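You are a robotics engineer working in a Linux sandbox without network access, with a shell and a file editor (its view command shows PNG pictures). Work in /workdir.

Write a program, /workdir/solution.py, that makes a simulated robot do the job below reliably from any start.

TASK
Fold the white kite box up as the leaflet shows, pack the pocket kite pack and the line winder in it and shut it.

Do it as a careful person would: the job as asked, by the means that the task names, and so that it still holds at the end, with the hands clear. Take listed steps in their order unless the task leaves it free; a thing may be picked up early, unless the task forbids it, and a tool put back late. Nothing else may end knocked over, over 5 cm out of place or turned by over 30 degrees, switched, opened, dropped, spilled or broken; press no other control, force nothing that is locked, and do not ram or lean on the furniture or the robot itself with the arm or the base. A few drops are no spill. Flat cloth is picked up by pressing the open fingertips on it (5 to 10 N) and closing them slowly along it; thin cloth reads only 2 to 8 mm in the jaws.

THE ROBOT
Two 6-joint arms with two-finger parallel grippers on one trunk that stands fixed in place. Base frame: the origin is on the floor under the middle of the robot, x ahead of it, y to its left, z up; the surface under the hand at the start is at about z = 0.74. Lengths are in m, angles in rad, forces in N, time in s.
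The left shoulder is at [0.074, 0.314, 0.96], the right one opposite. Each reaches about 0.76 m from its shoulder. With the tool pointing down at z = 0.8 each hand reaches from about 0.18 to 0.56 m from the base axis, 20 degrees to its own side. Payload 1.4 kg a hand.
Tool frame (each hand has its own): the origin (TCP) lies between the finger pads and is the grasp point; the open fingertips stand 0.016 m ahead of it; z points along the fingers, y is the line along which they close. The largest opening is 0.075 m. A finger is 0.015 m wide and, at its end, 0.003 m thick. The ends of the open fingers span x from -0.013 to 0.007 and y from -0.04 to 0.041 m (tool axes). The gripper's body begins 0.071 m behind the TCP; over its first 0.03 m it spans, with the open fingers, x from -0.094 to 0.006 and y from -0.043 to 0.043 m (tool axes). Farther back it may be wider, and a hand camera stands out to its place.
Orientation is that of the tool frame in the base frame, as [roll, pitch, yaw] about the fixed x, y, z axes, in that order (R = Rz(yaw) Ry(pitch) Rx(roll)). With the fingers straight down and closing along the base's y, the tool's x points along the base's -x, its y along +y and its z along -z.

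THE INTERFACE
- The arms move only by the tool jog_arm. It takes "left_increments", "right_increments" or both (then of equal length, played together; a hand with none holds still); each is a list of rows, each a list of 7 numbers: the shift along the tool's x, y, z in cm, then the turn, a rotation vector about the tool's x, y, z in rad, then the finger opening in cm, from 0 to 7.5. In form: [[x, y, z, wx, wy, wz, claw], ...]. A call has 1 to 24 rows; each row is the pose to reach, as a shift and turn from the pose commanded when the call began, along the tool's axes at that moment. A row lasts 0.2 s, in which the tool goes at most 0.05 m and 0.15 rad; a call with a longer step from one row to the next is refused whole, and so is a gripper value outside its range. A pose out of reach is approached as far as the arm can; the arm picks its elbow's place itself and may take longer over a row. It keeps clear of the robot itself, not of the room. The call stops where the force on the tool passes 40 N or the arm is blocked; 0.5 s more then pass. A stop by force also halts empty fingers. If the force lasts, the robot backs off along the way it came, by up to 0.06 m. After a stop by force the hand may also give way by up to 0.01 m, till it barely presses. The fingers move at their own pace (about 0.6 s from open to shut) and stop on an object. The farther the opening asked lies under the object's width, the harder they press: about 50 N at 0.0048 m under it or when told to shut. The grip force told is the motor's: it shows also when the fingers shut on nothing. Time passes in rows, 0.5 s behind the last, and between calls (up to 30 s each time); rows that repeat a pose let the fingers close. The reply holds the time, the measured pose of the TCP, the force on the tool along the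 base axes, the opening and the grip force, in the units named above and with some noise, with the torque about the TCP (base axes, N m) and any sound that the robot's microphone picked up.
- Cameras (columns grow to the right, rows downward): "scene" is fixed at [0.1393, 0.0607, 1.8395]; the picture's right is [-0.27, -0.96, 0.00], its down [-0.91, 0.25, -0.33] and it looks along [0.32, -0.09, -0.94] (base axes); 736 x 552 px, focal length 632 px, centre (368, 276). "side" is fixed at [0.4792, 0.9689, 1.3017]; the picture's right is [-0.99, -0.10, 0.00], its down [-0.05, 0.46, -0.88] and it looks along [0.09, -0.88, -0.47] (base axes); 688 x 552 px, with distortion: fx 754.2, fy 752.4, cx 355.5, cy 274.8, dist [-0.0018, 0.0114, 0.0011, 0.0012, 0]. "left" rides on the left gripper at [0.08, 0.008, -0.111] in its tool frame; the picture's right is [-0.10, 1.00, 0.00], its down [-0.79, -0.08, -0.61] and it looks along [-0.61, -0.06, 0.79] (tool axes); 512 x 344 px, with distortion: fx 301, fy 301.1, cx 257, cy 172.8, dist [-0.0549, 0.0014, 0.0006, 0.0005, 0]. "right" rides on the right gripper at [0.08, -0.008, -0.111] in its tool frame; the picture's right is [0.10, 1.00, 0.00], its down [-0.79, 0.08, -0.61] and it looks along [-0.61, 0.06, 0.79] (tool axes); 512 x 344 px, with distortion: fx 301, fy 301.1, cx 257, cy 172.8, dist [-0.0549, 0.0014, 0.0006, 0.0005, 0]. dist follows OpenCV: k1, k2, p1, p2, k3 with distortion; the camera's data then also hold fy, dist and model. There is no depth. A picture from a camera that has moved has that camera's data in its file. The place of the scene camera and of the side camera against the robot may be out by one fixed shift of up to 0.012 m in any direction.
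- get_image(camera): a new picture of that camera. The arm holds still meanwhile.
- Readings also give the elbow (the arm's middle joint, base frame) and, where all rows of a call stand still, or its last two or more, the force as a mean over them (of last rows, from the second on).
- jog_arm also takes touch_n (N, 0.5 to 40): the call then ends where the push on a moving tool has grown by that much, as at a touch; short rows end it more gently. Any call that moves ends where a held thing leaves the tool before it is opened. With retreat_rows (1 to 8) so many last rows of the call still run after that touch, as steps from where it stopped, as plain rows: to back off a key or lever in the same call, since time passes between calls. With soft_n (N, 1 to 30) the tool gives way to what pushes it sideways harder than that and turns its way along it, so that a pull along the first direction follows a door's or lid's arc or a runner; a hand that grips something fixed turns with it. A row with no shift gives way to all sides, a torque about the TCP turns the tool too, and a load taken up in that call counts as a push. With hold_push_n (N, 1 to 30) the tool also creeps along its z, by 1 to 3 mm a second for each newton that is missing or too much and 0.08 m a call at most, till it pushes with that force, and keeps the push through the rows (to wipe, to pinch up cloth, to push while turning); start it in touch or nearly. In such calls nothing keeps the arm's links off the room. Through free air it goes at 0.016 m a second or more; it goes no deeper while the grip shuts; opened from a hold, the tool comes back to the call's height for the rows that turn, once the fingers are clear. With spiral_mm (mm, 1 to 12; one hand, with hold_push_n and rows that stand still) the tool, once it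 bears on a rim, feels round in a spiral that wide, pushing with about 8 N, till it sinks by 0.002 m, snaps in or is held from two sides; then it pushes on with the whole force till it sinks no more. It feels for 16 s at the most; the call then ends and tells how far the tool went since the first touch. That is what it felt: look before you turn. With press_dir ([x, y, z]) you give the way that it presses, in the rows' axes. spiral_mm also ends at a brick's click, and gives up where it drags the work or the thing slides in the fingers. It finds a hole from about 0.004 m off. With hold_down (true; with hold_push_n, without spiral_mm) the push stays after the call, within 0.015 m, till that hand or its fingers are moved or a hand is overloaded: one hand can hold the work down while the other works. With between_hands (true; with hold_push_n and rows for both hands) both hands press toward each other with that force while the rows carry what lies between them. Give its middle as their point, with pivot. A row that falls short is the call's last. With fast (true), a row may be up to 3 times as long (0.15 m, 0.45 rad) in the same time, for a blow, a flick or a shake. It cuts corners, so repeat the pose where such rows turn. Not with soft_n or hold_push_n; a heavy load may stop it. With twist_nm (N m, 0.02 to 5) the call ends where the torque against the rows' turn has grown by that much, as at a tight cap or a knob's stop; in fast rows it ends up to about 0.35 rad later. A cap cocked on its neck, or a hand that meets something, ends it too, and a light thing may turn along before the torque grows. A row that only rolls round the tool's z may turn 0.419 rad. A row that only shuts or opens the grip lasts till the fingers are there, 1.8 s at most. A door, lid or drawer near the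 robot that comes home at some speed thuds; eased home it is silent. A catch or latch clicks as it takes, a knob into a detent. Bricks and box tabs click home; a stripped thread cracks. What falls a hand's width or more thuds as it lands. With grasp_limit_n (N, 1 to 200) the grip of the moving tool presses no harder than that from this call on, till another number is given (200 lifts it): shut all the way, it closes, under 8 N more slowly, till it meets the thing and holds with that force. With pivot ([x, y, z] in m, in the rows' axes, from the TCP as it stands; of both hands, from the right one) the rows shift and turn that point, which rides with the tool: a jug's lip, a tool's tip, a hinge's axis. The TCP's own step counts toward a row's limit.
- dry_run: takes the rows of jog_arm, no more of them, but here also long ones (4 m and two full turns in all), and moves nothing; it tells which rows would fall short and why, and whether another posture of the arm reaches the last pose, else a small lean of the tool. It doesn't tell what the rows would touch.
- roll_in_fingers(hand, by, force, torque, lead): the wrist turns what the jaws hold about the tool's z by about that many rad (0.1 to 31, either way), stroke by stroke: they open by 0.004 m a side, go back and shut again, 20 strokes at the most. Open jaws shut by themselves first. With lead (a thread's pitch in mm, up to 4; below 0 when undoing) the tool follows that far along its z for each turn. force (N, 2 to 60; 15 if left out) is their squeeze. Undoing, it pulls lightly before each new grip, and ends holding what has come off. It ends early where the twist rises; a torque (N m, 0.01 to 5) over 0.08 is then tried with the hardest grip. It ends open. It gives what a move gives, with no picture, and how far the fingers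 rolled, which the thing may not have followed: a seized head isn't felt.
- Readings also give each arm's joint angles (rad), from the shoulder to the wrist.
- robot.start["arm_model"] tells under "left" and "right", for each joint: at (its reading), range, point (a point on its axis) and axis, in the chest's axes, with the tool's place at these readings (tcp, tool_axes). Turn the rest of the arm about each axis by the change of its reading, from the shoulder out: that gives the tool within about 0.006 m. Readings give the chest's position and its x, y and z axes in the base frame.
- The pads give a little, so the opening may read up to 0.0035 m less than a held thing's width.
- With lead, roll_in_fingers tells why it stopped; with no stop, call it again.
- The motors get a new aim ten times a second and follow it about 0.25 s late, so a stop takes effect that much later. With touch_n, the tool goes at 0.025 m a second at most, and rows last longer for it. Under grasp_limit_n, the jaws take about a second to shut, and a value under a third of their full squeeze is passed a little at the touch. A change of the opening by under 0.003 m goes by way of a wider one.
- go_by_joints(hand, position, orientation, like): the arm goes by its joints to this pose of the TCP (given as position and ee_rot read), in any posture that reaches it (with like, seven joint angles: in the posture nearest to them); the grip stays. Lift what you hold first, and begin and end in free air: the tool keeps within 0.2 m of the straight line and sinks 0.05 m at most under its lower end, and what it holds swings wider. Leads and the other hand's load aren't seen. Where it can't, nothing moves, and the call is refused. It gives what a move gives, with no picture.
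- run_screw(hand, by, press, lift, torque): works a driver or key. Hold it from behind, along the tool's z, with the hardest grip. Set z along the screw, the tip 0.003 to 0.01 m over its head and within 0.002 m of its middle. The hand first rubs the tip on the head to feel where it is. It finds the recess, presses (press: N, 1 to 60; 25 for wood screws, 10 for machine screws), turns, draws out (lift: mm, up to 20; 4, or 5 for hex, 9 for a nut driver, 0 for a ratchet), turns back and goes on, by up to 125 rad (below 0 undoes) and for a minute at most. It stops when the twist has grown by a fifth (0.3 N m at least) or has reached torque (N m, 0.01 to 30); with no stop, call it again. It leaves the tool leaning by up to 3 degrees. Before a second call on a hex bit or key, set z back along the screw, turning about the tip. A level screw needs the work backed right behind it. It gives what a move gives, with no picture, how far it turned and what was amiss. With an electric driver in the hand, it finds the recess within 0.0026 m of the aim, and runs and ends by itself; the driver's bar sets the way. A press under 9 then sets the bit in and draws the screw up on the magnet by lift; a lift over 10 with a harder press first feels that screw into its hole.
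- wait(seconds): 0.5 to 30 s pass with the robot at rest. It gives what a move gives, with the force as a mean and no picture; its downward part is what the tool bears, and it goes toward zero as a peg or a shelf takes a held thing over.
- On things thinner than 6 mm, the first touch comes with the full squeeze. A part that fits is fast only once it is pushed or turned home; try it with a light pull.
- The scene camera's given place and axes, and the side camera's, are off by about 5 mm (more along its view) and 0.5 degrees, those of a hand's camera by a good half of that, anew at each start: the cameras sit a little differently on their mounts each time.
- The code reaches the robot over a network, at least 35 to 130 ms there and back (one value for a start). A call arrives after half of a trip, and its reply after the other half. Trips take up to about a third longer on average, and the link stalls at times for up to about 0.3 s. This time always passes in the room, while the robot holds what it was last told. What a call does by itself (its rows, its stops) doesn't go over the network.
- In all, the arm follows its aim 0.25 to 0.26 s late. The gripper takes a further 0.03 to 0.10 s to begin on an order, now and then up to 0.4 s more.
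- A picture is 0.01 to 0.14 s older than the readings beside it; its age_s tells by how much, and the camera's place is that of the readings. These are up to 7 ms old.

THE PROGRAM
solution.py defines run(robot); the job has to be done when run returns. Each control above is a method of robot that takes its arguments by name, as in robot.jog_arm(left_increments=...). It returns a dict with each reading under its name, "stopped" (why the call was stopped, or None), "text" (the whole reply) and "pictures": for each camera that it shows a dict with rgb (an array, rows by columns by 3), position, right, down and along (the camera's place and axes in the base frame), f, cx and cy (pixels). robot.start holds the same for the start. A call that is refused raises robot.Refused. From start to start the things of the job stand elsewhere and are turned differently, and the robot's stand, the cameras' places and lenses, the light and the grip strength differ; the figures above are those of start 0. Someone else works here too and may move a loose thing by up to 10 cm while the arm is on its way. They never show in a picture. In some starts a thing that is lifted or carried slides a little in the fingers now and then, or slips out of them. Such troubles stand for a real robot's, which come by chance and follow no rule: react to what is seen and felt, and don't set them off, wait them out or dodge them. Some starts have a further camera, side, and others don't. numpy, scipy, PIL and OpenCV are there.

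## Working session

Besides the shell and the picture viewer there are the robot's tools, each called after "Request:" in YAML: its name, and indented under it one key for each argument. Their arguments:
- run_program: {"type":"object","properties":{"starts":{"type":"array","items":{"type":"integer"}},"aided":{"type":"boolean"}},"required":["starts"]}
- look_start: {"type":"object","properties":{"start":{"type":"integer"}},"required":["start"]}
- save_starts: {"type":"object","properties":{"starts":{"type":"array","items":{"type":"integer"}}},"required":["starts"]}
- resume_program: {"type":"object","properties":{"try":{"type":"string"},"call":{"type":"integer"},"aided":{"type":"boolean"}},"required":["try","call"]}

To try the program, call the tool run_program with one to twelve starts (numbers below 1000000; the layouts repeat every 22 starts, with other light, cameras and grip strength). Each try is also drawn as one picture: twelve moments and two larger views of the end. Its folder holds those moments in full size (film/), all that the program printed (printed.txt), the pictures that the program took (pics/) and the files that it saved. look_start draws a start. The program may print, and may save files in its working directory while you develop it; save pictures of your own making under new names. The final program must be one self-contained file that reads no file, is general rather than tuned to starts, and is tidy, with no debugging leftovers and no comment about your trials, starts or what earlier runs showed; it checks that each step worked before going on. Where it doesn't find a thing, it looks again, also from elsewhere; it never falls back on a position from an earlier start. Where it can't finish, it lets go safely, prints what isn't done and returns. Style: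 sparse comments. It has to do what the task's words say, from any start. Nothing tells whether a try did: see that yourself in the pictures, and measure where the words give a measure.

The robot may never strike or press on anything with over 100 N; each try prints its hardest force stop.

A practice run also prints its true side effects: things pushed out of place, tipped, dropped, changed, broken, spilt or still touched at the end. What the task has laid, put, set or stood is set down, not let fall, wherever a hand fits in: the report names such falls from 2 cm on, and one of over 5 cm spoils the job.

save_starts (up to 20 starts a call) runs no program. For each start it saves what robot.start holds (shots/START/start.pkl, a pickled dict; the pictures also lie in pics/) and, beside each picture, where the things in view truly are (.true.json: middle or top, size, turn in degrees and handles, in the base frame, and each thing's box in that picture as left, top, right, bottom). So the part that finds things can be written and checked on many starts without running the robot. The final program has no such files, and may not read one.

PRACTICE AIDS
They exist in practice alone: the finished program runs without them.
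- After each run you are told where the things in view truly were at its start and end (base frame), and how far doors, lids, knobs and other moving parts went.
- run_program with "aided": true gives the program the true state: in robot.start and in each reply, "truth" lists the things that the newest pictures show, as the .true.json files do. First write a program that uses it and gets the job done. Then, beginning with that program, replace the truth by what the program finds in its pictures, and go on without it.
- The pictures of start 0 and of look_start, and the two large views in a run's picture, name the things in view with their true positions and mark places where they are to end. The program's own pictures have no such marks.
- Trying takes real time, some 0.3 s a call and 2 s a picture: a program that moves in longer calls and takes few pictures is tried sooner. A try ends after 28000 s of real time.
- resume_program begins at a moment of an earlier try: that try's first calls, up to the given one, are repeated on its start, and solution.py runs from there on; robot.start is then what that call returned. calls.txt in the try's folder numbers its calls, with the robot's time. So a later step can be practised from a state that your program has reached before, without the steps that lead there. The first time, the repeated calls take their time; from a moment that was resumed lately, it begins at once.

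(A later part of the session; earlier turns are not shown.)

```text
truly, at the start (base frame, m): white kite box middle [0.438, 0.038, 0.741], turned -101.0 degrees; pocket kite pack middle [0.354, 0.299, 0.749], turned -7.0 degrees; white kite box inside top [0.442, 0.037, 0.743], turned -101.0 degrees; line winder middle [0.361, -0.249, 0.748], turned 6.0 degrees; white kite box left front ear middle [0.377, 0.166, 0.741], turned to -0.0 degrees (shut 90.0, open 0.0); white kite box right front ear middle [0.333, -0.059, 0.741], turned to -0.0 degrees (shut 90.0, open 0.0); white kite box left outer wall middle [0.461, 0.158, 0.741], turned to -0.0 degrees (shut 90.0, open 0.0); white kite box left wall top middle [0.467, 0.191, 0.741], turned to 0.0 degrees (shut 90.0, open 0.0); white kite box left inner wall middle [0.474, 0.222, 0.741], turned to 0.0 degrees (shut 90.0, open 0.0); white kite box front wall middle [0.354, 0.054, 0.741], turned to 0.0 degrees (shut 90.0, open 0.0); white kite box right wall top middle [0.408, -0.115, 0.741], turned to 0.0 degrees (shut 90.0, open 0.0); white kite box right inner wall middle [0.402, -0.147, 0.741], turned to 0.0 degrees (shut 90.0, open 0.0); white kite box right outer wall middle [0.415, -0.083, 0.741], turned to -0.0 degrees (shut 90.0, open 0.0); white kite box left back ear middle [0.543, 0.134, 0.741], turned to 0.0 degrees (shut 90.0, open 0.0); white kite box right back ear middle [0.499, -0.091, 0.741], turned to 0.0 degrees (shut 90.0, open 0.0); white kite box back wall middle [0.523, 0.021, 0.741], turned to -0.0 degrees (shut 90.0, open 0.0)
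truly, at the end (base frame, m): white kite box middle [0.402, -0.004, 0.741], turned -90.0 degrees; pocket kite pack middle [0.433, -0.003, 0.752], turned -90.0 degrees; line winder middle [0.376, -0.001, 0.751], turned 90.0 degrees; white kite box right lid wing middle [0.398, -0.086, 0.813], turned to 90.6 degrees (shut 90.0, open 0.0); white kite box left lid wing middle [0.398, 0.077, 0.814], turned to 93.0 degrees (shut 90.0, open 0.0); white kite box right wall top middle [0.402, -0.094, 0.801], turned to 81.1 degrees (shut 90.0, open 0.0); white kite box left wall top middle [0.402, 0.086, 0.801], turned to 81.4 degrees (shut 90.0, open 0.0); white kite box right inner wall middle [0.402, -0.09, 0.773], turned to 98.1 degrees (shut 90.0, open 0.0); white kite box right outer wall middle [0.402, -0.097, 0.771], turned to 89.6 degrees (shut 90.0, open 0.0); white kite box left inner wall middle [0.402, 0.082, 0.773], turned to 97.8 degrees (shut 90.0, open 0.0); white kite box left outer wall middle [0.402, 0.09, 0.771], turned to 89.6 degrees (shut 90.0, open 0.0); white kite box lid middle [0.411, -0.004, 0.831], turned to 54.9 degrees (shut 90.0, open 0.0); white kite box tuck flap middle [0.342, -0.004, 0.851], turned to 56.8 degrees (shut 90.0, open 0.0); white kite box front wall middle [0.346, -0.004, 0.771], turned to 91.3 degrees (shut 90.0, open 0.0); white kite box back wall middle [0.458, -0.004, 0.771], turned to 91.3 degrees (shut 90.0, open 0.0); leaflet middle [0.842, 0.074, 0.873], turned -87.0 degrees
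truly, parts that move: white kite box left front ear turns from 90 (shut) to 0 (open) degrees: -0 at the start, -31.4 to 150.8 on the way, 89.5 at the end; white kite box right front ear turns from 90 (shut) to 0 (open) degrees: -0 at the start, -31.4 to 149.4 on the way, 89.5 at the end; white kite box left outer wall turns from 90 (shut) to 0 (open) degrees: -0 at the start, -0.2 to 90.4 on the way, 89.6 at the end; white kite box left wall top turns from 90 (shut) to 0 (open) degrees: 0 at the start, -2.6 to 97.5 on the way, 81.4 at the end; white kite box left inner wall turns from 90 (shut) to 0 (open) degrees: 0 at the start, -0.7 to 109.6 on the way, 97.8 at the end; white kite box front wall turns from 90 (shut) to 0 (open) degrees: 0 at the start, 0 to 149.6 on the way, 91.3 at the end; white kite box right wall top turns from 90 (shut) to 0 (open) degrees: 0 at the start, -2.7 to 98.2 on the way, 81.1 at the end; white kite box right inner wall turns from 90 (shut) to 0 (open) degrees: 0 at the start, -0.5 to 111 on the way, 98.1 at the end

start 238: the program ran to its end; ended at 1323 s after 638 calls; force stops 0; side effects: none; picture: runs/086_start238/film.png
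truly, at the start (base frame, m): white kite box middle [0.372, 0.039, 0.741], turned -79.0 degrees; pocket kite pack middle [0.34, 0.377, 0.749], turned -138.0 degrees; white kite box inside top [0.376, 0.04, 0.743], turned -79.0 degrees; line winder middle [0.372, -0.349, 0.748], turned 50.0 degrees; white kite box left front ear middle [0.267, 0.136, 0.741], turned to -0.0 degrees (shut 90.0, open 0.0); white kite box left outer wall middle [0.349, 0.16, 0.741], turned to -0.0 degrees (shut 90.0, open 0.0); white kite box left wall top middle [0.343, 0.192, 0.741], turned to 0.0 degrees (shut 90.0, open 0.0); white kite box left inner wall middle [0.337, 0.224, 0.741], turned to 0.0 degrees (shut 90.0, open 0.0); white kite box right front ear middle [0.31, -0.089, 0.741], turned to -0.0 degrees (shut 90.0, open 0.0); white kite box front wall middle [0.288, 0.023, 0.741], turned to 0.0 degrees (shut 90.0, open 0.0); white kite box left back ear middle [0.434, 0.168, 0.741], turned to 0.0 degrees (shut 90.0, open 0.0); white kite box back wall middle [0.456, 0.055, 0.741], turned to -0.0 degrees (shut 90.0, open 0.0); white kite box right outer wall middle [0.394, -0.082, 0.741], turned to -0.0 degrees (shut 90.0, open 0.0); white kite box right wall top middle [0.401, -0.114, 0.741], turned to 0.0 degrees (shut 90.0, open 0.0); white kite box right inner wall middle [0.407, -0.146, 0.741], turned to 0.0 degrees (shut 90.0, open 0.0); white kite box left lid wing middle [0.521, 0.173, 0.741], turned to 0.0 degrees (shut 90.0, open 0.0)
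truly, at the end (base frame, m): white kite box middle [0.398, -0.001, 0.741], turned -89.0 degrees; white kite box right wall top middle [0.399, -0.091, 0.801], turned to 81.5 degrees (shut 90.0, open 0.0); white kite box left wall top middle [0.397, 0.089, 0.801], turned to 81.4 degrees (shut 90.0, open 0.0); white kite box right outer wall middle [0.399, -0.095, 0.771], turned to 89.6 degrees (shut 90.0, open 0.0); white kite box right inner wall middle [0.399, -0.088, 0.773], turned to 97.7 degrees (shut 90.0, open 0.0); white kite box right lid wing middle [0.399, -0.082, 0.777], turned to 94.0 degrees (shut 90.0, open 0.0); white kite box left outer wall middle [0.397, 0.092, 0.771], turned to 89.6 degrees (shut 90.0, open 0.0); white kite box left inner wall middle [0.397, 0.085, 0.773], turned to 97.9 degrees (shut 90.0, open 0.0); white kite box left lid wing middle [0.397, 0.08, 0.777], turned to 93.1 degrees (shut 90.0, open 0.0); white kite box lid middle [0.398, -0.001, 0.798], turned to 91.1 degrees (shut 90.0, open 0.0); white kite box front wall middle [0.341, -0.002, 0.771], turned to 89.1 degrees (shut 90.0, open 0.0); white kite box tuck flap middle [0.344, -0.002, 0.77], turned to 88.5 degrees (shut 90.0, open 0.0); white kite box back wall middle [0.454, -0.001, 0.771], turned to 91.3 degrees (shut 90.0, open 0.0); leaflet middle [0.762, -0.039, 0.873], turned -98.0 degrees
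truly, parts that move: white kite box left front ear turns from 90 (shut) to 0 (open) degrees: -0 at the start, -29.9 to 152.4 on the way, 89.5 at the end; white kite box left outer wall turns from 90 (shut) to 0 (open) degrees: -0 at the start, -0.5 to 90.4 on the way, 89.6 at the end; white kite box left wall top turns from 90 (shut) to 0 (open) degrees: 0 at the start, -3.1 to 98 on the way, 81.4 at the end; white kite box left inner wall turns from 90 (shut) to 0 (open) degrees: 0 at the start, 0 to 109.1 on the way, 97.9 at the end; white kite box right front ear turns from 90 (shut) to 0 (open) degrees: -0 at the start, -29.9 to 148.8 on the way, 89.5 at the end; white kite box front wall turns from 90 (shut) to 0 (open) degrees: 0 at the start, 0 to 149.1 on the way, 89.1 at the end; white kite box left back ear turns from 90 (shut) to 0 (open) degrees: 0 at the start, -1.3 to 148.7 on the way, 89.5 at the end; white kite box back wall turns from 90 (shut) to 0 (open) degrees: -0 at the start, -0.3 to 138.5 on the way, 91.3 at the end

start 239: the program ran to its end; ended at 2052 s after 1104 calls; force stops 0; side effects: gift box lid is still touched; gift box left side is still touched; gift box left roll is still touched; picture: runs/086_start239/film.png
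truly, at the start (base frame, m): white kite box middle [0.4, 0.071, 0.741], turned -100.0 degrees; pocket kite pack middle [0.545, 0.327, 0.749], turned -54.0 degrees; white kite box inside top [0.404, 0.07, 0.743], turned -100.0 degrees; line winder middle [0.465, -0.258, 0.748], turned -38.0 degrees; white kite box left inner wall middle [0.433, 0.256, 0.741], turned to 0.0 degrees (shut 90.0, open 0.0); white kite box right inner wall middle [0.367, -0.114, 0.741], turned to 0.0 degrees (shut 90.0, open 0.0); white kite box left wall top middle [0.428, 0.224, 0.741], turned to 0.0 degrees (shut 90.0, open 0.0); white kite box left front ear middle [0.337, 0.199, 0.741], turned to -0.0 degrees (shut 90.0, open 0.0); white kite box right wall top middle [0.373, -0.083, 0.741], turned to 0.0 degrees (shut 90.0, open 0.0); white kite box left outer wall middle [0.422, 0.192, 0.741], turned to -0.0 degrees (shut 90.0, open 0.0); white kite box right outer wall middle [0.379, -0.05, 0.741], turned to -0.0 degrees (shut 90.0, open 0.0)
truly, at the end (base frame, m): white kite box middle [0.396, -0.002, 0.741], turned -90.0 degrees; white kite box left wall top middle [0.396, 0.088, 0.801], turned to 81.5 degrees (shut 90.0, open 0.0); white kite box tuck flap middle [0.322, -0.002, 0.787], turned to 44.0 degrees (shut 90.0, open 0.0); white kite box left lid wing middle [0.394, 0.08, 0.781], turned to 90.9 degrees (shut 90.0, open 0.0); white kite box left outer wall middle [0.396, 0.092, 0.771], turned to 90.3 degrees (shut 90.0, open 0.0); white kite box left inner wall middle [0.396, 0.084, 0.772], turned to 97.7 degrees (shut 90.0, open 0.0); white kite box front wall middle [0.34, -0.002, 0.771], turned to 91.3 degrees (shut 90.0, open 0.0); white kite box lid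 middle [0.396, -0.002, 0.802], turned to 86.6 degrees (shut 90.0, open 0.0); white kite box right wall top middle [0.396, -0.092, 0.801], turned to 82.4 degrees (shut 90.0, open 0.0); white kite box right inner wall middle [0.396, -0.088, 0.772], turned to 96.8 degrees (shut 90.0, open 0.0); white kite box right outer wall middle [0.396, -0.095, 0.771], turned to 89.6 degrees (shut 90.0, open 0.0); white kite box back wall middle [0.452, -0.001, 0.771], turned to 91.3 degrees (shut 90.0, open 0.0); leaflet middle [0.813, 0.119, 0.873], turned -81.0 degrees
truly, parts that move: white kite box left inner wall turns from 90 (shut) to 0 (open) degrees: 0 at the start, -0.1 to 108.9 on the way, 97.7 at the end; white kite box right inner wall turns from 90 (shut) to 0 (open) degrees: 0 at the start, -0.4 to 107.7 on the way, 96.8 at the end; white kite box left wall top turns from 90 (shut) to 0 (open) degrees: 0 at the start, -2.9 to 98.1 on the way, 81.5 at the end; white kite box left front ear turns from 90 (shut) to 0 (open) degrees: -0 at the start, -28.2 to 148.3 on the way, 89.8 at the end; white kite box right wall top turns from 90 (shut) to 0 (open) degrees: 0 at the start, -1.6 to 98.6 on the way, 82.4 at the end; white kite box left outer wall turns from 90 (shut) to 0 (open) degrees: -0 at the start, -0.3 to 90.4 on the way, 90.3 at the end; white kite box right outer wall turns from 90 (shut) to 0 (open) degrees: -0 at the start, -0.2 to 90.4 on the way, 89.6 at the end; white kite box left back ear turns from 90 (shut) to 0 (open) degrees: 0 at the start, -3.1 to 148 on the way, 89.5 at the end

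start 240: the program ran to its end; ended at 1939 s after 1061 calls; force stops 0; side effects: none; picture: runs/086_start240/film.png
truly, at the start (base frame, m): white kite box middle [0.532, 0.029, 0.741], turned 152.0 degrees; pocket kite pack middle [0.459, 0.449, 0.749], turned -67.0 degrees; white kite box inside top [0.53, 0.025, 0.743], turned 152.0 degrees; line winder middle [0.393, -0.35, 0.748], turned -110.0 degrees; white kite box right lid wing middle [0.36, -0.075, 0.741], turned to 0.0 degrees (shut 90.0, open 0.0); white kite box tuck flap middle [0.415, -0.193, 0.741], turned to -0.0 degrees (shut 90.0, open 0.0); white kite box lid middle [0.452, -0.122, 0.741], turned to -0.0 degrees (shut 90.0, open 0.0); white kite box right back ear middle [0.391, 0.007, 0.741], turned to 0.0 degrees (shut 90.0, open 0.0); white kite box back wall middle [0.492, -0.047, 0.741], turned to -0.0 degrees (shut 90.0, open 0.0); white kite box right outer wall middle [0.423, 0.086, 0.741], turned to -0.0 degrees (shut 90.0, open 0.0); white kite box right wall top middle [0.394, 0.101, 0.741], turned to 0.0 degrees (shut 90.0, open 0.0); white kite box right inner wall middle [0.365, 0.116, 0.741], turned to 0.0 degrees (shut 90.0, open 0.0); white kite box left lid wing middle [0.544, -0.171, 0.741], turned to 0.0 degrees (shut 90.0, open 0.0); white kite box left back ear middle [0.594, -0.099, 0.741], turned to 0.0 degrees (shut 90.0, open 0.0); white kite box right front ear middle [0.469, 0.157, 0.741], turned to -0.0 degrees (shut 90.0, open 0.0); white kite box front wall middle [0.571, 0.105, 0.741], turned to 0.0 degrees (shut 90.0, open 0.0)
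truly, at the end (base frame, m): white kite box middle [0.4, 0.0, 0.741], turned -92.0 degrees; line winder middle [0.375, 0.004, 0.751], turned -93.0 degrees; white kite box right lid wing middle [0.397, -0.082, 0.813], turned to 90.7 degrees (shut 90.0, open 0.0); white kite box left lid wing middle [0.403, 0.081, 0.813], turned to 91.3 degrees (shut 90.0, open 0.0); white kite box right wall top middle [0.396, -0.09, 0.801], turned to 81.6 degrees (shut 90.0, open 0.0); white kite box left wall top middle [0.403, 0.09, 0.801], turned to 82.4 degrees (shut 90.0, open 0.0); white kite box right outer wall middle [0.396, -0.094, 0.771], turned to 89.6 degrees (shut 90.0, open 0.0); white kite box left outer wall middle [0.404, 0.093, 0.771], turned to 89.5 degrees (shut 90.0, open 0.0); white kite box right inner wall middle [0.397, -0.087, 0.772], turned to 97.6 degrees (shut 90.0, open 0.0); white kite box left front ear middle [0.37, 0.091, 0.771], turned to 89.5 degrees (shut 90.0, open 0.0); white kite box right front ear middle [0.363, -0.089, 0.771], turned to 89.5 degrees (shut 90.0, open 0.0); white kite box left inner wall middle [0.403, 0.086, 0.772], turned to 96.9 degrees (shut 90.0, open 0.0); white kite box tuck flap middle [0.341, 0.002, 0.865], turned to 25.8 degrees (shut 90.0, open 0.0); white kite box lid middle [0.413, -0.001, 0.831], turned to 58.2 degrees (shut 90.0, open 0.0); white kite box front wall middle [0.341, 0.002, 0.771], turned to 86.1 degrees (shut 90.0, open 0.0); white kite box back wall middle [0.457, -0.002, 0.771], turned to 88.1 degrees (shut 90.0, open 0.0)
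truly, parts that move: white kite box right lid wing turns from 90 (shut) to 0 (open) degrees: 0 at the start, 0 to 159.5 on the way, 90.7 at the end; white kite box tuck flap turns from 90 (shut) to 0 (open) degrees: -0 at the start, -4.4 to 119.5 on the way, 25.8 at the end; white kite box lid turns from 90 (shut) to 0 (open) degrees: -0 at the start, -39.1 to 93.1 on the way, 58.2 at the end; white kite box right back ear turns from 90 (shut) to 0 (open) degrees: 0 at the start, -5.4 to 148.7 on the way, 89.5 at the end; white kite box back wall turns from 90 (shut) to 0 (open) degrees: -0 at the start, -0.1 to 138.3 on the way, 88.1 at the end; white kite box right outer wall turns from 90 (shut) to 0 (open) degrees: -0 at the start, -0.2 to 90.4 on the way, 89.6 at the end; white kite box right wall top turns from 90 (shut) to 0 (open) degrees: 0 at the start, 0 to 98.5 on the way, 81.6 at the end; white kite box right inner wall turns from 90 (shut) to 0 (open) degrees: 0 at the start, 0 to 108.7 on the way, 97.6 at the end

start 241: the program ran to its end; ended at 2081 s after 1076 calls; force stops 1, the hardest at 40 N; side effects: none; picture: runs/086_start241/film.png
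truly, at the start (base frame, m): white kite box middle [0.518, 0.019, 0.741], turned 36.0 degrees; pocket kite pack middle [0.522, 0.489, 0.749], turned 27.0 degrees; white kite box inside top [0.516, 0.023, 0.743], turned 36.0 degrees; line winder middle [0.644, -0.304, 0.748], turned 152.0 degrees; white kite box tuck flap middle [0.37, 0.222, 0.741], turned to -0.0 degrees (shut 90.0, open 0.0); white kite box left inner wall middle [0.366, -0.091, 0.741], turned to 0.0 degrees (shut 90.0, open 0.0); white kite box left front ear middle [0.476, -0.117, 0.741], turned to -0.0 degrees (shut 90.0, open 0.0)
truly, at the end (base frame, m): white kite box middle [0.391, -0.016, 0.741], turned -90.0 degrees; line winder middle [0.481, -0.372, 0.748], turned 152.0 degrees; white kite box right lid wing middle [0.387, -0.096, 0.812], turned to 94.5 degrees (shut 90.0, open 0.0); white kite box right wall top middle [0.391, -0.106, 0.801], turned to 82.3 degrees (shut 90.0, open 0.0); white kite box left lid wing middle [0.388, 0.065, 0.812], turned to 92.0 degrees (shut 90.0, open 0.0); white kite box left wall top middle [0.392, 0.074, 0.801], turned to 81.9 degrees (shut 90.0, open 0.0); white kite box right outer wall middle [0.391, -0.11, 0.771], turned to 89.6 degrees (shut 90.0, open 0.0); white kite box right inner wall middle [0.391, -0.102, 0.772], turned to 96.9 degrees (shut 90.0, open 0.0); white kite box right front ear middle [0.359, -0.106, 0.77], turned to 89.5 degrees (shut 90.0, open 0.0); white kite box left outer wall middle [0.392, 0.077, 0.771], turned to 89.6 degrees (shut 90.0, open 0.0); white kite box tuck flap middle [0.328, -0.016, 0.858], turned to 33.6 degrees (shut 90.0, open 0.0); white kite box left inner wall middle [0.392, 0.07, 0.772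], turned to 97.3 degrees (shut 90.0, open 0.0); white kite box left front ear middle [0.359, 0.074, 0.77], turned to 89.5 degrees (shut 90.0, open 0.0); white kite box lid middle [0.4, -0.016, 0.83], turned to 56.5 degrees (shut 90.0, open 0.0); white kite box front wall middle [0.334, -0.016, 0.771], turned to 88.6 degrees (shut 90.0, open 0.0); white kite box back wall middle [0.447, -0.016, 0.771], turned to 91.3 degrees (shut 90.0, open 0.0)
truly, parts that move: white kite box tuck flap turns from 90 (shut) to 0 (open) degrees: -0 at the start, -5.4 to 121.3 on the way, 33.6 at the end; white kite box left inner wall turns from 90 (shut) to 0 (open) degrees: 0 at the start, -0.1 to 110 on the way, 97.3 at the end; white kite box left front ear turns from 90 (shut) to 0 (open) degrees: -0 at the start, -29.1 to 149.3 on the way, 89.5 at the end; white kite box right lid wing turns from 90 (shut) to 0 (open) degrees: 0 at the start, 0 to 165.1 on the way, 94.5 at the end; white kite box lid turns from 90 (shut) to 0 (open) degrees: -0 at the start, -41.7 to 90.7 on the way, 56.5 at the end; white kite box right back ear turns from 90 (shut) to 0 (open) degrees: 0 at the start, -5.8 to 153.5 on the way, 89.5 at the end; white kite box back wall turns from 90 (shut) to 0 (open) degrees: -0 at the start, -0.1 to 138.6 on the way, 91.3 at the end; white kite box left lid wing turns from 90 (shut) to 0 (open) degrees: 0 at the start, 0 to 161.3 on the way, 92 at the end
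```

```bash
cd /workdir; echo 241; sed -n '/state8/,/state10/p' runs/086_start241/log.txt | cut -c1-200; echo; echo 233; sed -n '/state11/,$p' runs/086_start233/log.txt | head -75 | cut -c1-190
```

```text
241
== state8 at call 438: fold the left side wall (cpu 39)
    slid in box pack 0.23 [-39. -45.  22.] -144
442 find pack [472, 460] -152 ([473, 461, 749], 28.0, 0)
448 take True 45.1 ([473, 461, 749], 28.0, 0)
    slid -3 score 0.65
460 pack [402, 3] -91 e[4, 3]+0  F86 B88 q0.65
    slid in box pack 0.90 [-3. 21. 22.] -179
    in box ([-1, 25, 12], 0, 0) ([374, 86, 8], -117, 0)
== state9 at call 460: pack the kite pack (cpu 42)
    slid in box nder 0.42 [-42. -25.  20.] -107
    in box ([-1, 25, 12], 0, 0) ([374, 86, 8], -117, 0)
== state10 at call 460: pack the line winder (cpu 42)

233
== state11 at call 525: fold the lid's flaps (cpu 59)
528  hold:1184 [400, 7] -88 front=84 back=86 | l w0.0/0 g42.3 [-90. -23.  73.] e[ 0.4 -1.  -1.2] F[-0.  0. -0.]
531  hold:1185 [400, 7] -88  | l w0.0/0 g42.8 [-90. -24.  64.] e[ 0.7 -2.3 -0.9] F[  0.   1. -15.]
535  push_rou:1615 [400, 6] -88  | r w0.0/0 g42.6 [ 36.  80. 150.] e[ 0.5  0.  -2.1] F[ 0. -0.  0.]
538  push_rou:1618 [400, 6] -88 back=90 lid=15 | r w0.0/0 g42.3 [ 35.  38. 148.] e[-1.3 -7.9 -2.8] F[ 1. -3.  1.]
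541  push_rou:1618 [400, 6] -88 lid=24 | r w0.0/0 g42.8 [ 33.  22. 140.] e[-2.6  6.8  2. ] F[ 0. -2.  0.]
544  push_rou:1618 [400, 6] -88 lid=39 | r w0.0/0 g42.3 [ 34.   4. 128.] e[-2.4  3.5 -0.1] F[ 0. -2.  0.]
547  push_rou:1618 [400, 6] -88 lid=56 | r w0.0/0 g42.6 [ 36. -14. 109.] e[-0.1 -0.1 -1.8] F[ 1. -2.  0.]
550  push_rou:1618 [400, 6] -88 lid=63 | r w0.0/0 g43.0 [ 36. -18. 101.] e[-0.1  1.1 -0.1] F[ 1. -1.  0.]
554  push_rou:1627 [399, 6] -88 lid=36 | r w0.0/0 g42.4 [ 70.  39. 193.] e[-0.2 -0.5  3.6] F[0. 0. 0.]
563 close [399, 6] -88 e[-3, -1]+0 lid=36(-18) w+=93(-3) F84 B93 q0.51
  TRACKFAIL lid
566  hold:1184 [399, 6] -88  | l w0.0/0 g42.7 [-90. -22.  73.] e[ 0.2  0.1 -1. ] F[-0. -0.  0.]
569  hold:1185 [399, 6] -88  | l w0.0/0 g42.5 [-91. -24.  63.] e[-0.6 -2.4 -1.8] F[  0.   0. -15.]
573  push_rou:1615 [399, 6] -88  | r w0.0/0 g42.6 [ 36.  37. 152.] e[-0.1  0.   0.1] F[ 0. -0. -0.]
576  push_rou:1618 [399, 6] -88 lid=44 | r w0.0/0 g42.3 [ 39. -10. 132.] e[  2.6 -15.2  -7.1] F[-0. -0.  0.]
579  push_rou:1618 [399, 6] -88 lid=59 | r w0.0/0 g42.5 [ 37. -23. 111.] e[0.5 0.6 0.8] F[ 0. -2. -0.]
582  push_rou:1618 [399, 6] -88 lid=73 | r w0.0/0 g42.7 [ 36. -33.  90.] e[0.4 1.3 1.5] F[ 1. -2.  0.]
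586  push_rou:1627 [399, 6] -88 lid=43 | r w0.0/0 g42.4 [ 70.   9. 182.] e[-0.2 -1.4 -3. ] F[1. 0. 1.]
595 close [399, 5] -88 e[-4, 0]-0 lid=43(+4) tuck=63(-3) w+=93(-9) F84 B89 q0.51
  TRACKFAIL w+
598  hold:1184 [399, 5] -88  | l w0.0/0 g42.0 [-91. -22.  73.] e[-0.2 -0.2 -1.1] F[-1. -1.  0.]
601  hold:1185 [399, 5] -88  | l w0.0/0 g42.1 [-90. -23.  63.] e[ 0.3 -1.5 -2.1] F[ -0.  -0. -14.]
tuck_in 108
605  tuck_in:1685 [399, 5] -88  | r w74.9/76 g0.1 [  0. -31. 128.] e[ 0.3 -0.3 -1.3] F[ 0. -0. -0.]
608  tuck_in:1686 [399, 5] -88 lid=65 tuck=73 fe-=91 | r w45.6/45 g1.3 [ -0. -27. 112.] e[-0.  -7.1 -1.2] F[-0.  2. -1.]
    tuck 96
611  tuck_in:1693 [400, 5] -88 lid=76 tuck=69 | r w40.8/40 g1.0 [ -1. -33.  98.] e[ -1.1 -11.   -5.1] F[ 0.  2. -0.]
    tuck 100
614  tuck_in:1693 [410, 6] -83 lid=82 tuck=54 fe-=90 | r w37.0/36 g0.5 [  2. -27.  92.] e[ 1.7 -4.  -2.2] F[-1.  3. -3.]
    tuck 119
617  tuck_in:1693 [410, 6] -83 lid=84 tuck=44 | r w40.8/41 g0.2 [  2. -27.  90.] e[1.9 2.7 5.7] F[-3.  4. -5.]
    tuck 118
620  tuck_in:1693 [410, 6] -83 tuck=35 | r w44.6/45 g0.0 [ -2. -27.  89.] e[-2.1  7.4 15.6] F[-4.  5. -7.]
    tuck 117
623  tuck_in:1695 [410, 6] -83 lid=82 tuck=54 | r w63.6/64 g0.0 [ -1. -47.  74.] e[-0.6  5.1  3.9] F[-1.  1. -4.]
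626  press_li:1701 [410, 6] -83 lid=86 tuck=27 | r w63.6/64 g0.1 [ -1. -47.  69.] e[-0.8  5.9  6.6] F[ -0.   0. -11.]
630  press_li:1704 [410, 6] -83 lid=78 tuck=41 | r w63.6/64 g0.2 [ -0. -46.  79.] e[-0.4  4.6  0.9] F[ 0. -0.  1.]
641 close [410, 6] -83 e[-5, -1]+0 front=84(+4) lid=54(+4) tuck=41(+11) w+=93(-12) F88 B90 q0.48
  TRACKFAIL tuck w+
646 close [410, 6] -83 e[-5, -1]+0 front=84(+5) lid=54(+4) tuck=41(-5) w+=93(-12) F88 B89 q0.59
  TRACKFAIL w+
651  drag:1447 [410, 6] -83  | l w0.0/0 g42.0 [-92. -10.  72.] e[-0.1  0.2 -1.2] F[0. 0. 0.] | r w0.0/0 g43.7 [ 91. -11.  73.] e[-0.6 -0.9  0.3] F[-0.  0. -1.]
654  drag:1448 [410, 6] -83  | l w0.0/0 g42.0 [-94. -12.  61.] e[-2.1 -2.  -3.9] F[ 1.  1. -8.] | r w0.0/0 g43.3 [ 90. -11.  64.] e[-1.8 -0.8 -1. ] F[-0.  1. -8.]
657  drag:1449 [406, 1] -92  | l w0.0/0 g42.1 [-91.  -0.  60.] e[-2.   2.3 -4.9] F[ 2.  2. -5.] | r w0.0/0 g42.9 [ 94. -35.  61.] e[ 0.8 -2.8 -3.5] F[ 2. -6. -2.]
660  drag:1451 [406, 1] -92  | l w0.0/0 g42.9 [-91.  -2. 114.] e[-2.1  1.3 -1. ] F[0. 0. 0.] | r w0.0/0 g43.0 [ 95. -34. 115.] e[ 1.5 -1.1 -0. ] F[-0.  0. -0.]
669 bring_to [406, 1] -92 e[-4, -1]+0 lid=53(+5) tuck=41(-6) w+=93(-10) F85 B89 q0.55
  TRACKFAIL w+
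672  hold:1184 [406, 1] -92  | l w0.0/0 g42.2 [-90. -22.  74.] e[ 0.8 -0.1 -0.4] F[-0. -0.  0.]
675  hold:1185 [406, 1] -92  | l w0.0/0 g42.7 [-90. -24.  64.] e[ 0.5 -1.7 -1.2] F[  0.   1. -15.]
tuck_in 114
679  tuck_in:1685 [406, 1] -92  | r w74.4/82 g0.1 [ -1. -46. 122.] e[-1.5 -2.1  0.7] F[-0.  0. -1.]
682  tuck_in:1686 [406, 1] -92 lid=55 | r w42.5/42 g0.0 [  6.   7. 120.] e[ 5.6 24.9  8.5] F[ 0. -0.  0.]
    tuck 133
685  tuck_in:1693 [406, 1] -92 lid=60 | r w46.3/46 g0.0 [  3.   2. 118.] e[ 3.2 27.7 12.8] F[-0. -1.  0.]
    tuck 130
688  tuck_in:1693 [406, 1] -92 lid=70 | r w50.4/51 g0.0 [  1. -10. 106.] e[ 1.1 22.6  9.3] F[ 0. -1.  0.]
    tuck 122
691  tuck_in:1693 [406, 1] -92 lid=77 | r w54.2/54 g0.2 [ -3. -17.  98.] e[-2.6 21.  11.6] F[ 1. -2.  0.]
    tuck 116
694  tuck_in:1693 [406, 1] -92 lid=84 | r w54.2/54 g0.1 [ -3. -21.  90.] e[-3.3 19.1 14.9] F[ 1. -1. -1.]
    tuck 115
697  tuck_in:1695 [406, 1] -92 tuck=45 | r w64.6/64 g0.0 [  1. -50.  71.] e[0.9 1.7 1.3] F[-1.  1. -3.]
700  press_li:1701 [406, 1] -92 lid=86 tuck=23 | r w64.3/64 g0.0 [ -0. -51.  69.] e[-0.2  1.8  6.4] F[ -1.   0. -11.]
704  press_li:1704 [406, 1] -92 lid=78 tuck=36 | r w64.6/64 g0.1 [  1. -49.  78.] e[ 1.   1.8 -0.5] F[-1.  0.  0.]
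715 close [406, 1] -92 e[-4, -1]+0 lid=54(+4) tuck=39(-6) w+=93(-10) F85 B90 q0.58
  TRACKFAIL w+
720 close [406, 1] -92 e[-4, -2]+0 lid=54(+4) tuck=39(-5) w+=93(-9) F85 B90 q0.60
  TRACKFAIL w+
723  hold:1184 [406, 1] -92  | l w0.0/0 g42.3 [-89. -22.  73.] e[ 1.   0.1 -1. ] F[0. 0. 0.]
726  hold:1185 [406, 1] -92  | l w0.0/0 g42.3 [-90. -23.  64.] e[ 1.  -1.4 -0.8] F[  0.   0. -15.]
tuck_in 120
730  tuck_in:1685 [406, 1] -92  | r w74.9/82 g0.0 [  1. -44. 120.] e[ 0.7  0.  -0.9] F[ 0. -0. -0.]
733  tuck_in:1686 [406, 1] -92 lid=55 | r w38.9/39 g0.0 [  7.   8. 119.] e[ 6.8 25.   8.8] F[ 1. -1.  1.]
    tuck 138
```

```bash
cd /workdir; echo 255; sed -n '/state11/,$p' runs/086_start255/log.txt | head -40 | cut -c1-190; echo 237;  sed -n '/state11/,$p' runs/086_start237/log.txt | head -62 | cut -c1-170
```

```text
255
== state11 at call 528: fold the lid's flaps (cpu 44)
531  hold:1184 [396, -2] -89 front=83 back=84 lid=2 be-=89 | l w0.0/0 g41.9 [-90. -23.  75.] e[ 0.4 -1.4  0.7] F[ 0.  0. -1.]
534  hold:1185 [396, -2] -89  | l w0.0/0 g42.3 [-91. -24.  63.] e[-1.  -2.  -2.1] F[  1.   1. -15.]
538  push_rou:1615 [396, -2] -89  | r w0.0/0 g42.4 [ 35.  86. 150.] e[-0.6 -0.7 -0.4] F[ 3. -5.  2.]
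541  push_rou:1618 [396, -2] -89 back=87 lid=16 | r w0.0/0 g42.3 [ 35.  47. 148.] e[-1.3 -6.6 -3.4] F[ 1. -2.  1.]
544  push_rou:1618 [396, -2] -89 lid=22 | r w0.0/0 g42.7 [ 33.  26. 142.] e[-2.5  3.3  1. ] F[ 1. -2. -0.]
547  push_rou:1618 [396, -2] -89 lid=35 | r w0.0/0 g42.8 [ 33.  10. 132.] e[-2.9  5.   2.7] F[ 1. -3.  0.]
550  push_rou:1618 [396, -2] -89 lid=51 | r w0.0/0 g42.6 [ 35.  -7. 115.] e[-0.8  1.4  0. ] F[ 1. -3. -0.]
553  push_rou:1618 [396, -2] -89 lid=62 | r w0.0/0 g42.7 [ 35. -15. 102.] e[-0.7  0.4 -2. ] F[ 2. -3.  0.]
557  push_rou:1627 [396, -3] -89 back=91 lid=35 | r w0.0/0 g43.3 [ 71.  45. 190.] e[ 1.1 -0.1 -0.6] F[-1.  1. -0.]
566 close [396, -3] -89 e[-2, -3]-1 lid=35(+4) tuck=64(-3) F84 B89 q0.59
569  hold:1184 [396, -3] -89  | l w0.0/0 g42.4 [-90. -22.  74.] e[ 0.3  0.4 -0.5] F[-0. -1.  0.]
572  hold:1185 [396, -3] -89 fe-=91 | l w0.0/0 g42.6 [-91. -24.  63.] e[-0.  -2.  -2.2] F[  1.   1. -15.]
tuck_in 108
576  tuck_in:1685 [396, -3] -89  | r w75.0/76 g0.0 [ -1. -22. 139.] e[-0.9 -0.5  0.4] F[ 0. -0. -0.]
579  tuck_in:1686 [396, -3] -89 lid=50 tuck=103 | r w45.3/45 g0.7 [  2. -22. 111.] e[ 2.2 -3.2 -1.9] F[-0.  1. -0.]
    tuck 103
582  tuck_in:1693 [396, -3] -89 lid=57 tuck=107 | r w42.5/42 g1.0 [  2. -27. 101.] e[ 2.  -4.2 -2.7] F[ 1. -0. -0.]
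    tuck 106
585  tuck_in:1693 [396, -3] -89 lid=63 | r w42.5/42 g0.4 [  2. -30.  92.] e[ 1.6 -3.5 -3.2] F[ 1.  0. -1.]
    tuck 107
588  tuck_in:1693 [396, -3] -89 lid=70 | r w42.5/42 g0.5 [  2. -34.  81.] e[ 1.6 -3.6 -3.5] F[-0.  1. -2.]
    tuck 106
591  tuck_in:1693 [396, -3] -89 lid=76 tuck=105 | r w42.5/42 g0.1 [  1. -36.  68.] e[ 1.4 -3.4 -5.1] F[-0.  1. -1.]
    tuck 106
594  tuck_in:1695 [396, -3] -89 lid=82 tuck=94 | r w64.0/64 g0.3 [ -0. -45.  73.] e[-0.1  7.1  2.2] F[-1.  1. -4.]
597  press_li:1701 [396, -3] -89 lid=91 tuck=88 | r w64.0/64 g0.8 [ -0. -47.  62.] e[-0.3  5.1 -0.3] F[ 1. -1. -8.]
601  press_li:1704 [396, -3] -89  | r w63.8/64 g0.0 [  1. -51.  77.] e[ 1.3 -0.2 -1.4] F[ 0. -0.  1.]
612 close [396, -4] -89 e[-2, -3]-0 front=84(+6) lid=91(-6) fe-=90 F90 B91 q0.67
== state12 at call 612: shut the lid (cpu 50)
END [396, -4] -89  91.0 88.4 83.5
DONE [[1.8 2.8 5.5]
 [0.6 1.  1.6]]
237
== state11 at call 602: fold the lid's flaps (cpu 49)
605  hold:1184 [401, 1] -92 front=83 back=83 lid=-0 | l w0.0/0 g40.1 [-90. -23.  73.] e[ 0.8 -0.7 -0.7] F[ 0.  0. -0.]
608  hold:1185 [401, 1] -92  | l w0.0/0 g40.4 [-90. -23.  65.] e[ 0.8 -0.9 -0.4] F[  1.   1. -16.]
626 close [400, 0] -92 e[-1, 3]+0  F90 B92 q0.58
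629  hold:1184 [400, 0] -92 back=91 lid=35 | l w0.0/0 g40.1 [-90. -22.  74.] e[ 0.5  0.4 -0.3] F[-0. -1.  0.]
632  hold:1185 [400, 0] -92  | l w0.0/0 g40.0 [-90. -24.  64.] e[ 0.  -1.7 -1.4] F[  0.   0. -15.]
tuck_in 86
636  tuck_in:1685 [400, 0] -92  | r w74.8/75 g0.1 [ -0. -23. 138.] e[-0.2  0.7  0.8] F[ 1. -1. -0.]
639  tuck_in:1686 [400, 0] -92 lid=47 tuck=85 | r w55.1/55 g0.6 [  2. -30. 115.] e[ 1.9 -2.  -0.9] F[-0.  0. -0.]
    tuck 81
642  tuck_in:1693 [400, 0] -92 lid=53 | r w55.4/55 g0.2 [  2. -37. 105.] e[ 1.7 -2.1 -0. ] F[-0.  0. -0.]
    tuck 81
645  tuck_in:1693 [400, 0] -92 lid=60 tuck=92 | r w51.0/53 g0.8 [  2. -39.  94.] e[ 2.2 -1.7 -0.4] F[0. 0. 0.]
    tuck 87
648  tuck_in:1693 [401, 0] -92 front=88 tuck=97 | r w56.0/53 g0.9 [  1. -37.  88.] e[1.4 3.2 5.9] F[-3.  3. -6.]
    tuck 95
651  tuck_in:1693 [401, 0] -92 front=90 lid=72 tuck=87 | r w56.8/56 g0.7 [  1. -44.  73.] e[1.4 1.1 0.9] F[-2.  1. -3.]
    tuck 83
654  tuck_in:1695 [401, 0] -92 lid=84 tuck=64 | r w64.4/64 g0.0 [  1. -51.  70.] e[0.8 3.8 4.4] F[-2.  1. -5.]
657  press_li:1701 [401, 0] -92 lid=86 tuck=48 | r w64.4/64 g0.1 [  0. -51.  68.] e[ 0.2  4.3 10.2] F[ -2.   1. -13.]
661  press_li:1704 [401, 0] -92 lid=79 tuck=57 | r w64.4/64 g0.1 [  1. -50.  76.] e[1.2 3.5 2. ] F[-0. -0.  0.]
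672 close [401, -1] -92 e[-3, 3]+1 lid=53(+4) tuck=57(-4) F91 B90 q0.64
677 close [401, -1] -92 e[-3, 3]+1 lid=53(+4) tuck=57(-5) F91 B90 q0.60
680  hold:1184 [401, -1] -92  | l w0.0/0 g40.0 [-91. -23.  74.] e[-0.5 -0.6  0.1] F[ 0.  0. -0.]
683  hold:1185 [401, -1] -92  | l w0.0/0 g39.9 [-91. -23.  63.] e[-0.9 -0.9 -1.8] F[  0.  -0. -15.]
tuck_in 114
687  tuck_in:1685 [401, -1] -92  | r w75.1/78 g0.0 [ -0. -44. 114.] e[-0.1 -0.9 -0.8] F[0. 0. 0.]
690  tuck_in:1686 [401, -1] -92 back=84 lid=66 tuck=70 | r w41.5/42 g0.0 [ -0.  -1. 123.] e[-0.3 17.8 11.3] F[0. 0. 0.]
    tuck 127
693  tuck_in:1693 [401, -1] -92 lid=70 | r w46.4/46 g0.0 [ -0.  -3. 119.] e[-0.2 22.8 14.5] F[-1. -0. -1.]
    tuck 125
696  tuck_in:1693 [401, -1] -92 lid=79 | r w50.5/51 g0.1 [ -0. -15. 108.] e[-0.3 17.8 11.1] F[-1.  0. -1.]
    tuck 117
699  tuck_in:1693 [401, -1] -92 lid=86 tuck=64 | r w50.2/51 g0.1 [ -1. -20.  98.] e[-1.2 16.4 12.8] F[-0. -0. -2.]
    tuck 117
702  tuck_in:1693 [401, -1] -92 lid=88 tuck=54 | r w50.2/51 g0.1 [ -6. -20.  94.] e[-6.1 17.9 21.1] F[-1.  1. -4.]
    tuck 120
705  tuck_in:1695 [401, -1] -92 back=91 lid=85 tuck=61 | r w64.4/64 g0.4 [  2. -50.  70.] e[1.6 2.4 0.1] F[-1.  1. -4.]
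708  press_li:1701 [401, -1] -92 tuck=52 | r w64.4/64 g0.1 [  1. -50.  69.] e[0.5 3.2 7.4] F[ -1.   1. -12.]
712  press_li:1704 [401, -1] -92 lid=77 tuck=57 | r w64.4/64 g0.2 [  1. -49.  79.] e[1.1 2.5 1.6] F[-0.  0.  0.]
723 close [401, -1] -92 e[-3, 2]+1 lid=54(+4) tuck=57(-5) F92 B90 q0.60
728 close [401, -1] -92 e[-3, 2]+1 lid=54(+3) tuck=57(-4) F92 B90 q0.64
731  hold:1184 [401, -1] -92  | l w0.0/0 g40.3 [-89. -23.  73.] e[ 1.6 -0.7 -0.7] F[-0. -0.  0.]
734  hold:1185 [401, -1] -92  | l w0.0/0 g40.1 [-89. -23.  65.] e[ 1.4 -0.6  0.1] F[  0.   1. -16.]
tuck_in 120
738  tuck_in:1685 [401, -1] -92  | r w75.1/78 g0.1 [  1. -44. 115.] e[ 1.2 -0.5  0.6] F[-0.  0. -0.]
741  tuck_in:1686 [401, -2] -92 back=84 lid=66 tuck=71 | r w39.4/39 g0.1 [  3.   2. 121.] e[ 2.8 19.7 10.7] F[ 1. -1.  0.]
    tuck 133
744  tuck_in:1693 [401, -2] -92 lid=71 | r w43.2/43 g0.0 [  2.  -2. 117.] e[ 1.9 23.2 14.1] F[-1.  0. -1.]
    tuck 130
747  tuck_in:1693 [401, -2] -92 lid=80 | r w48.1/48 g0.0 [  1. -13. 107.] e[ 0.6 18.4 12. ] F[-2.  1. -2.]
    tuck 122
750  tuck_in:1693 [401, -2] -92 lid=86 tuck=64 | r w48.1/48 g0.0 [ -1. -18.  97.] e[-0.6 16.5 13.8] F[-0. -0. -2.]
    tuck 121
753  tuck_in:1693 [401, -2] -92 lid=89 tuck=53 | r w48.1/48 g0.1 [ -6. -17.  95.] e[-5.7 19.9 22.7] F[ 0. -1. -3.]
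    tuck 126
756  tuck_in:1695 [401, -2] -92 back=91 lid=86 tuck=60 | r w64.1/64 g0.1 [  2. -50.  69.] e[1.6 3.3 0.4] F[-1.  1. -3.]
759  press_li:1701 [401, -2] -92 tuck=51 | r w64.1/64 g0.2 [  1. -49.  68.] e[1.1 4.2 7.6] F[ -1.   1. -12.]
763  press_li:1704 [401, -2] -92 lid=78 tuck=57 | r w64.1/64 g0.4 [  1. -49.  78.] e[1.1 3.  1.6] F[-0. -0.  0.]
774 close [401, -2] -91 e[-3, 2]+0 lid=54(+4) tuck=57(-5) F92 B90 q0.60
779 close [401, -2] -91 e[-3, 3]+0 lid=54(+4) tuck=57(-4) F92 B90 q0.62
782  hold:1184 [401, -2] -91  | l w0.0/0 g40.2 [-90. -23.  74.] e[ 0.4 -0.7 -0.5] F[ 0. -0. -0.]
```

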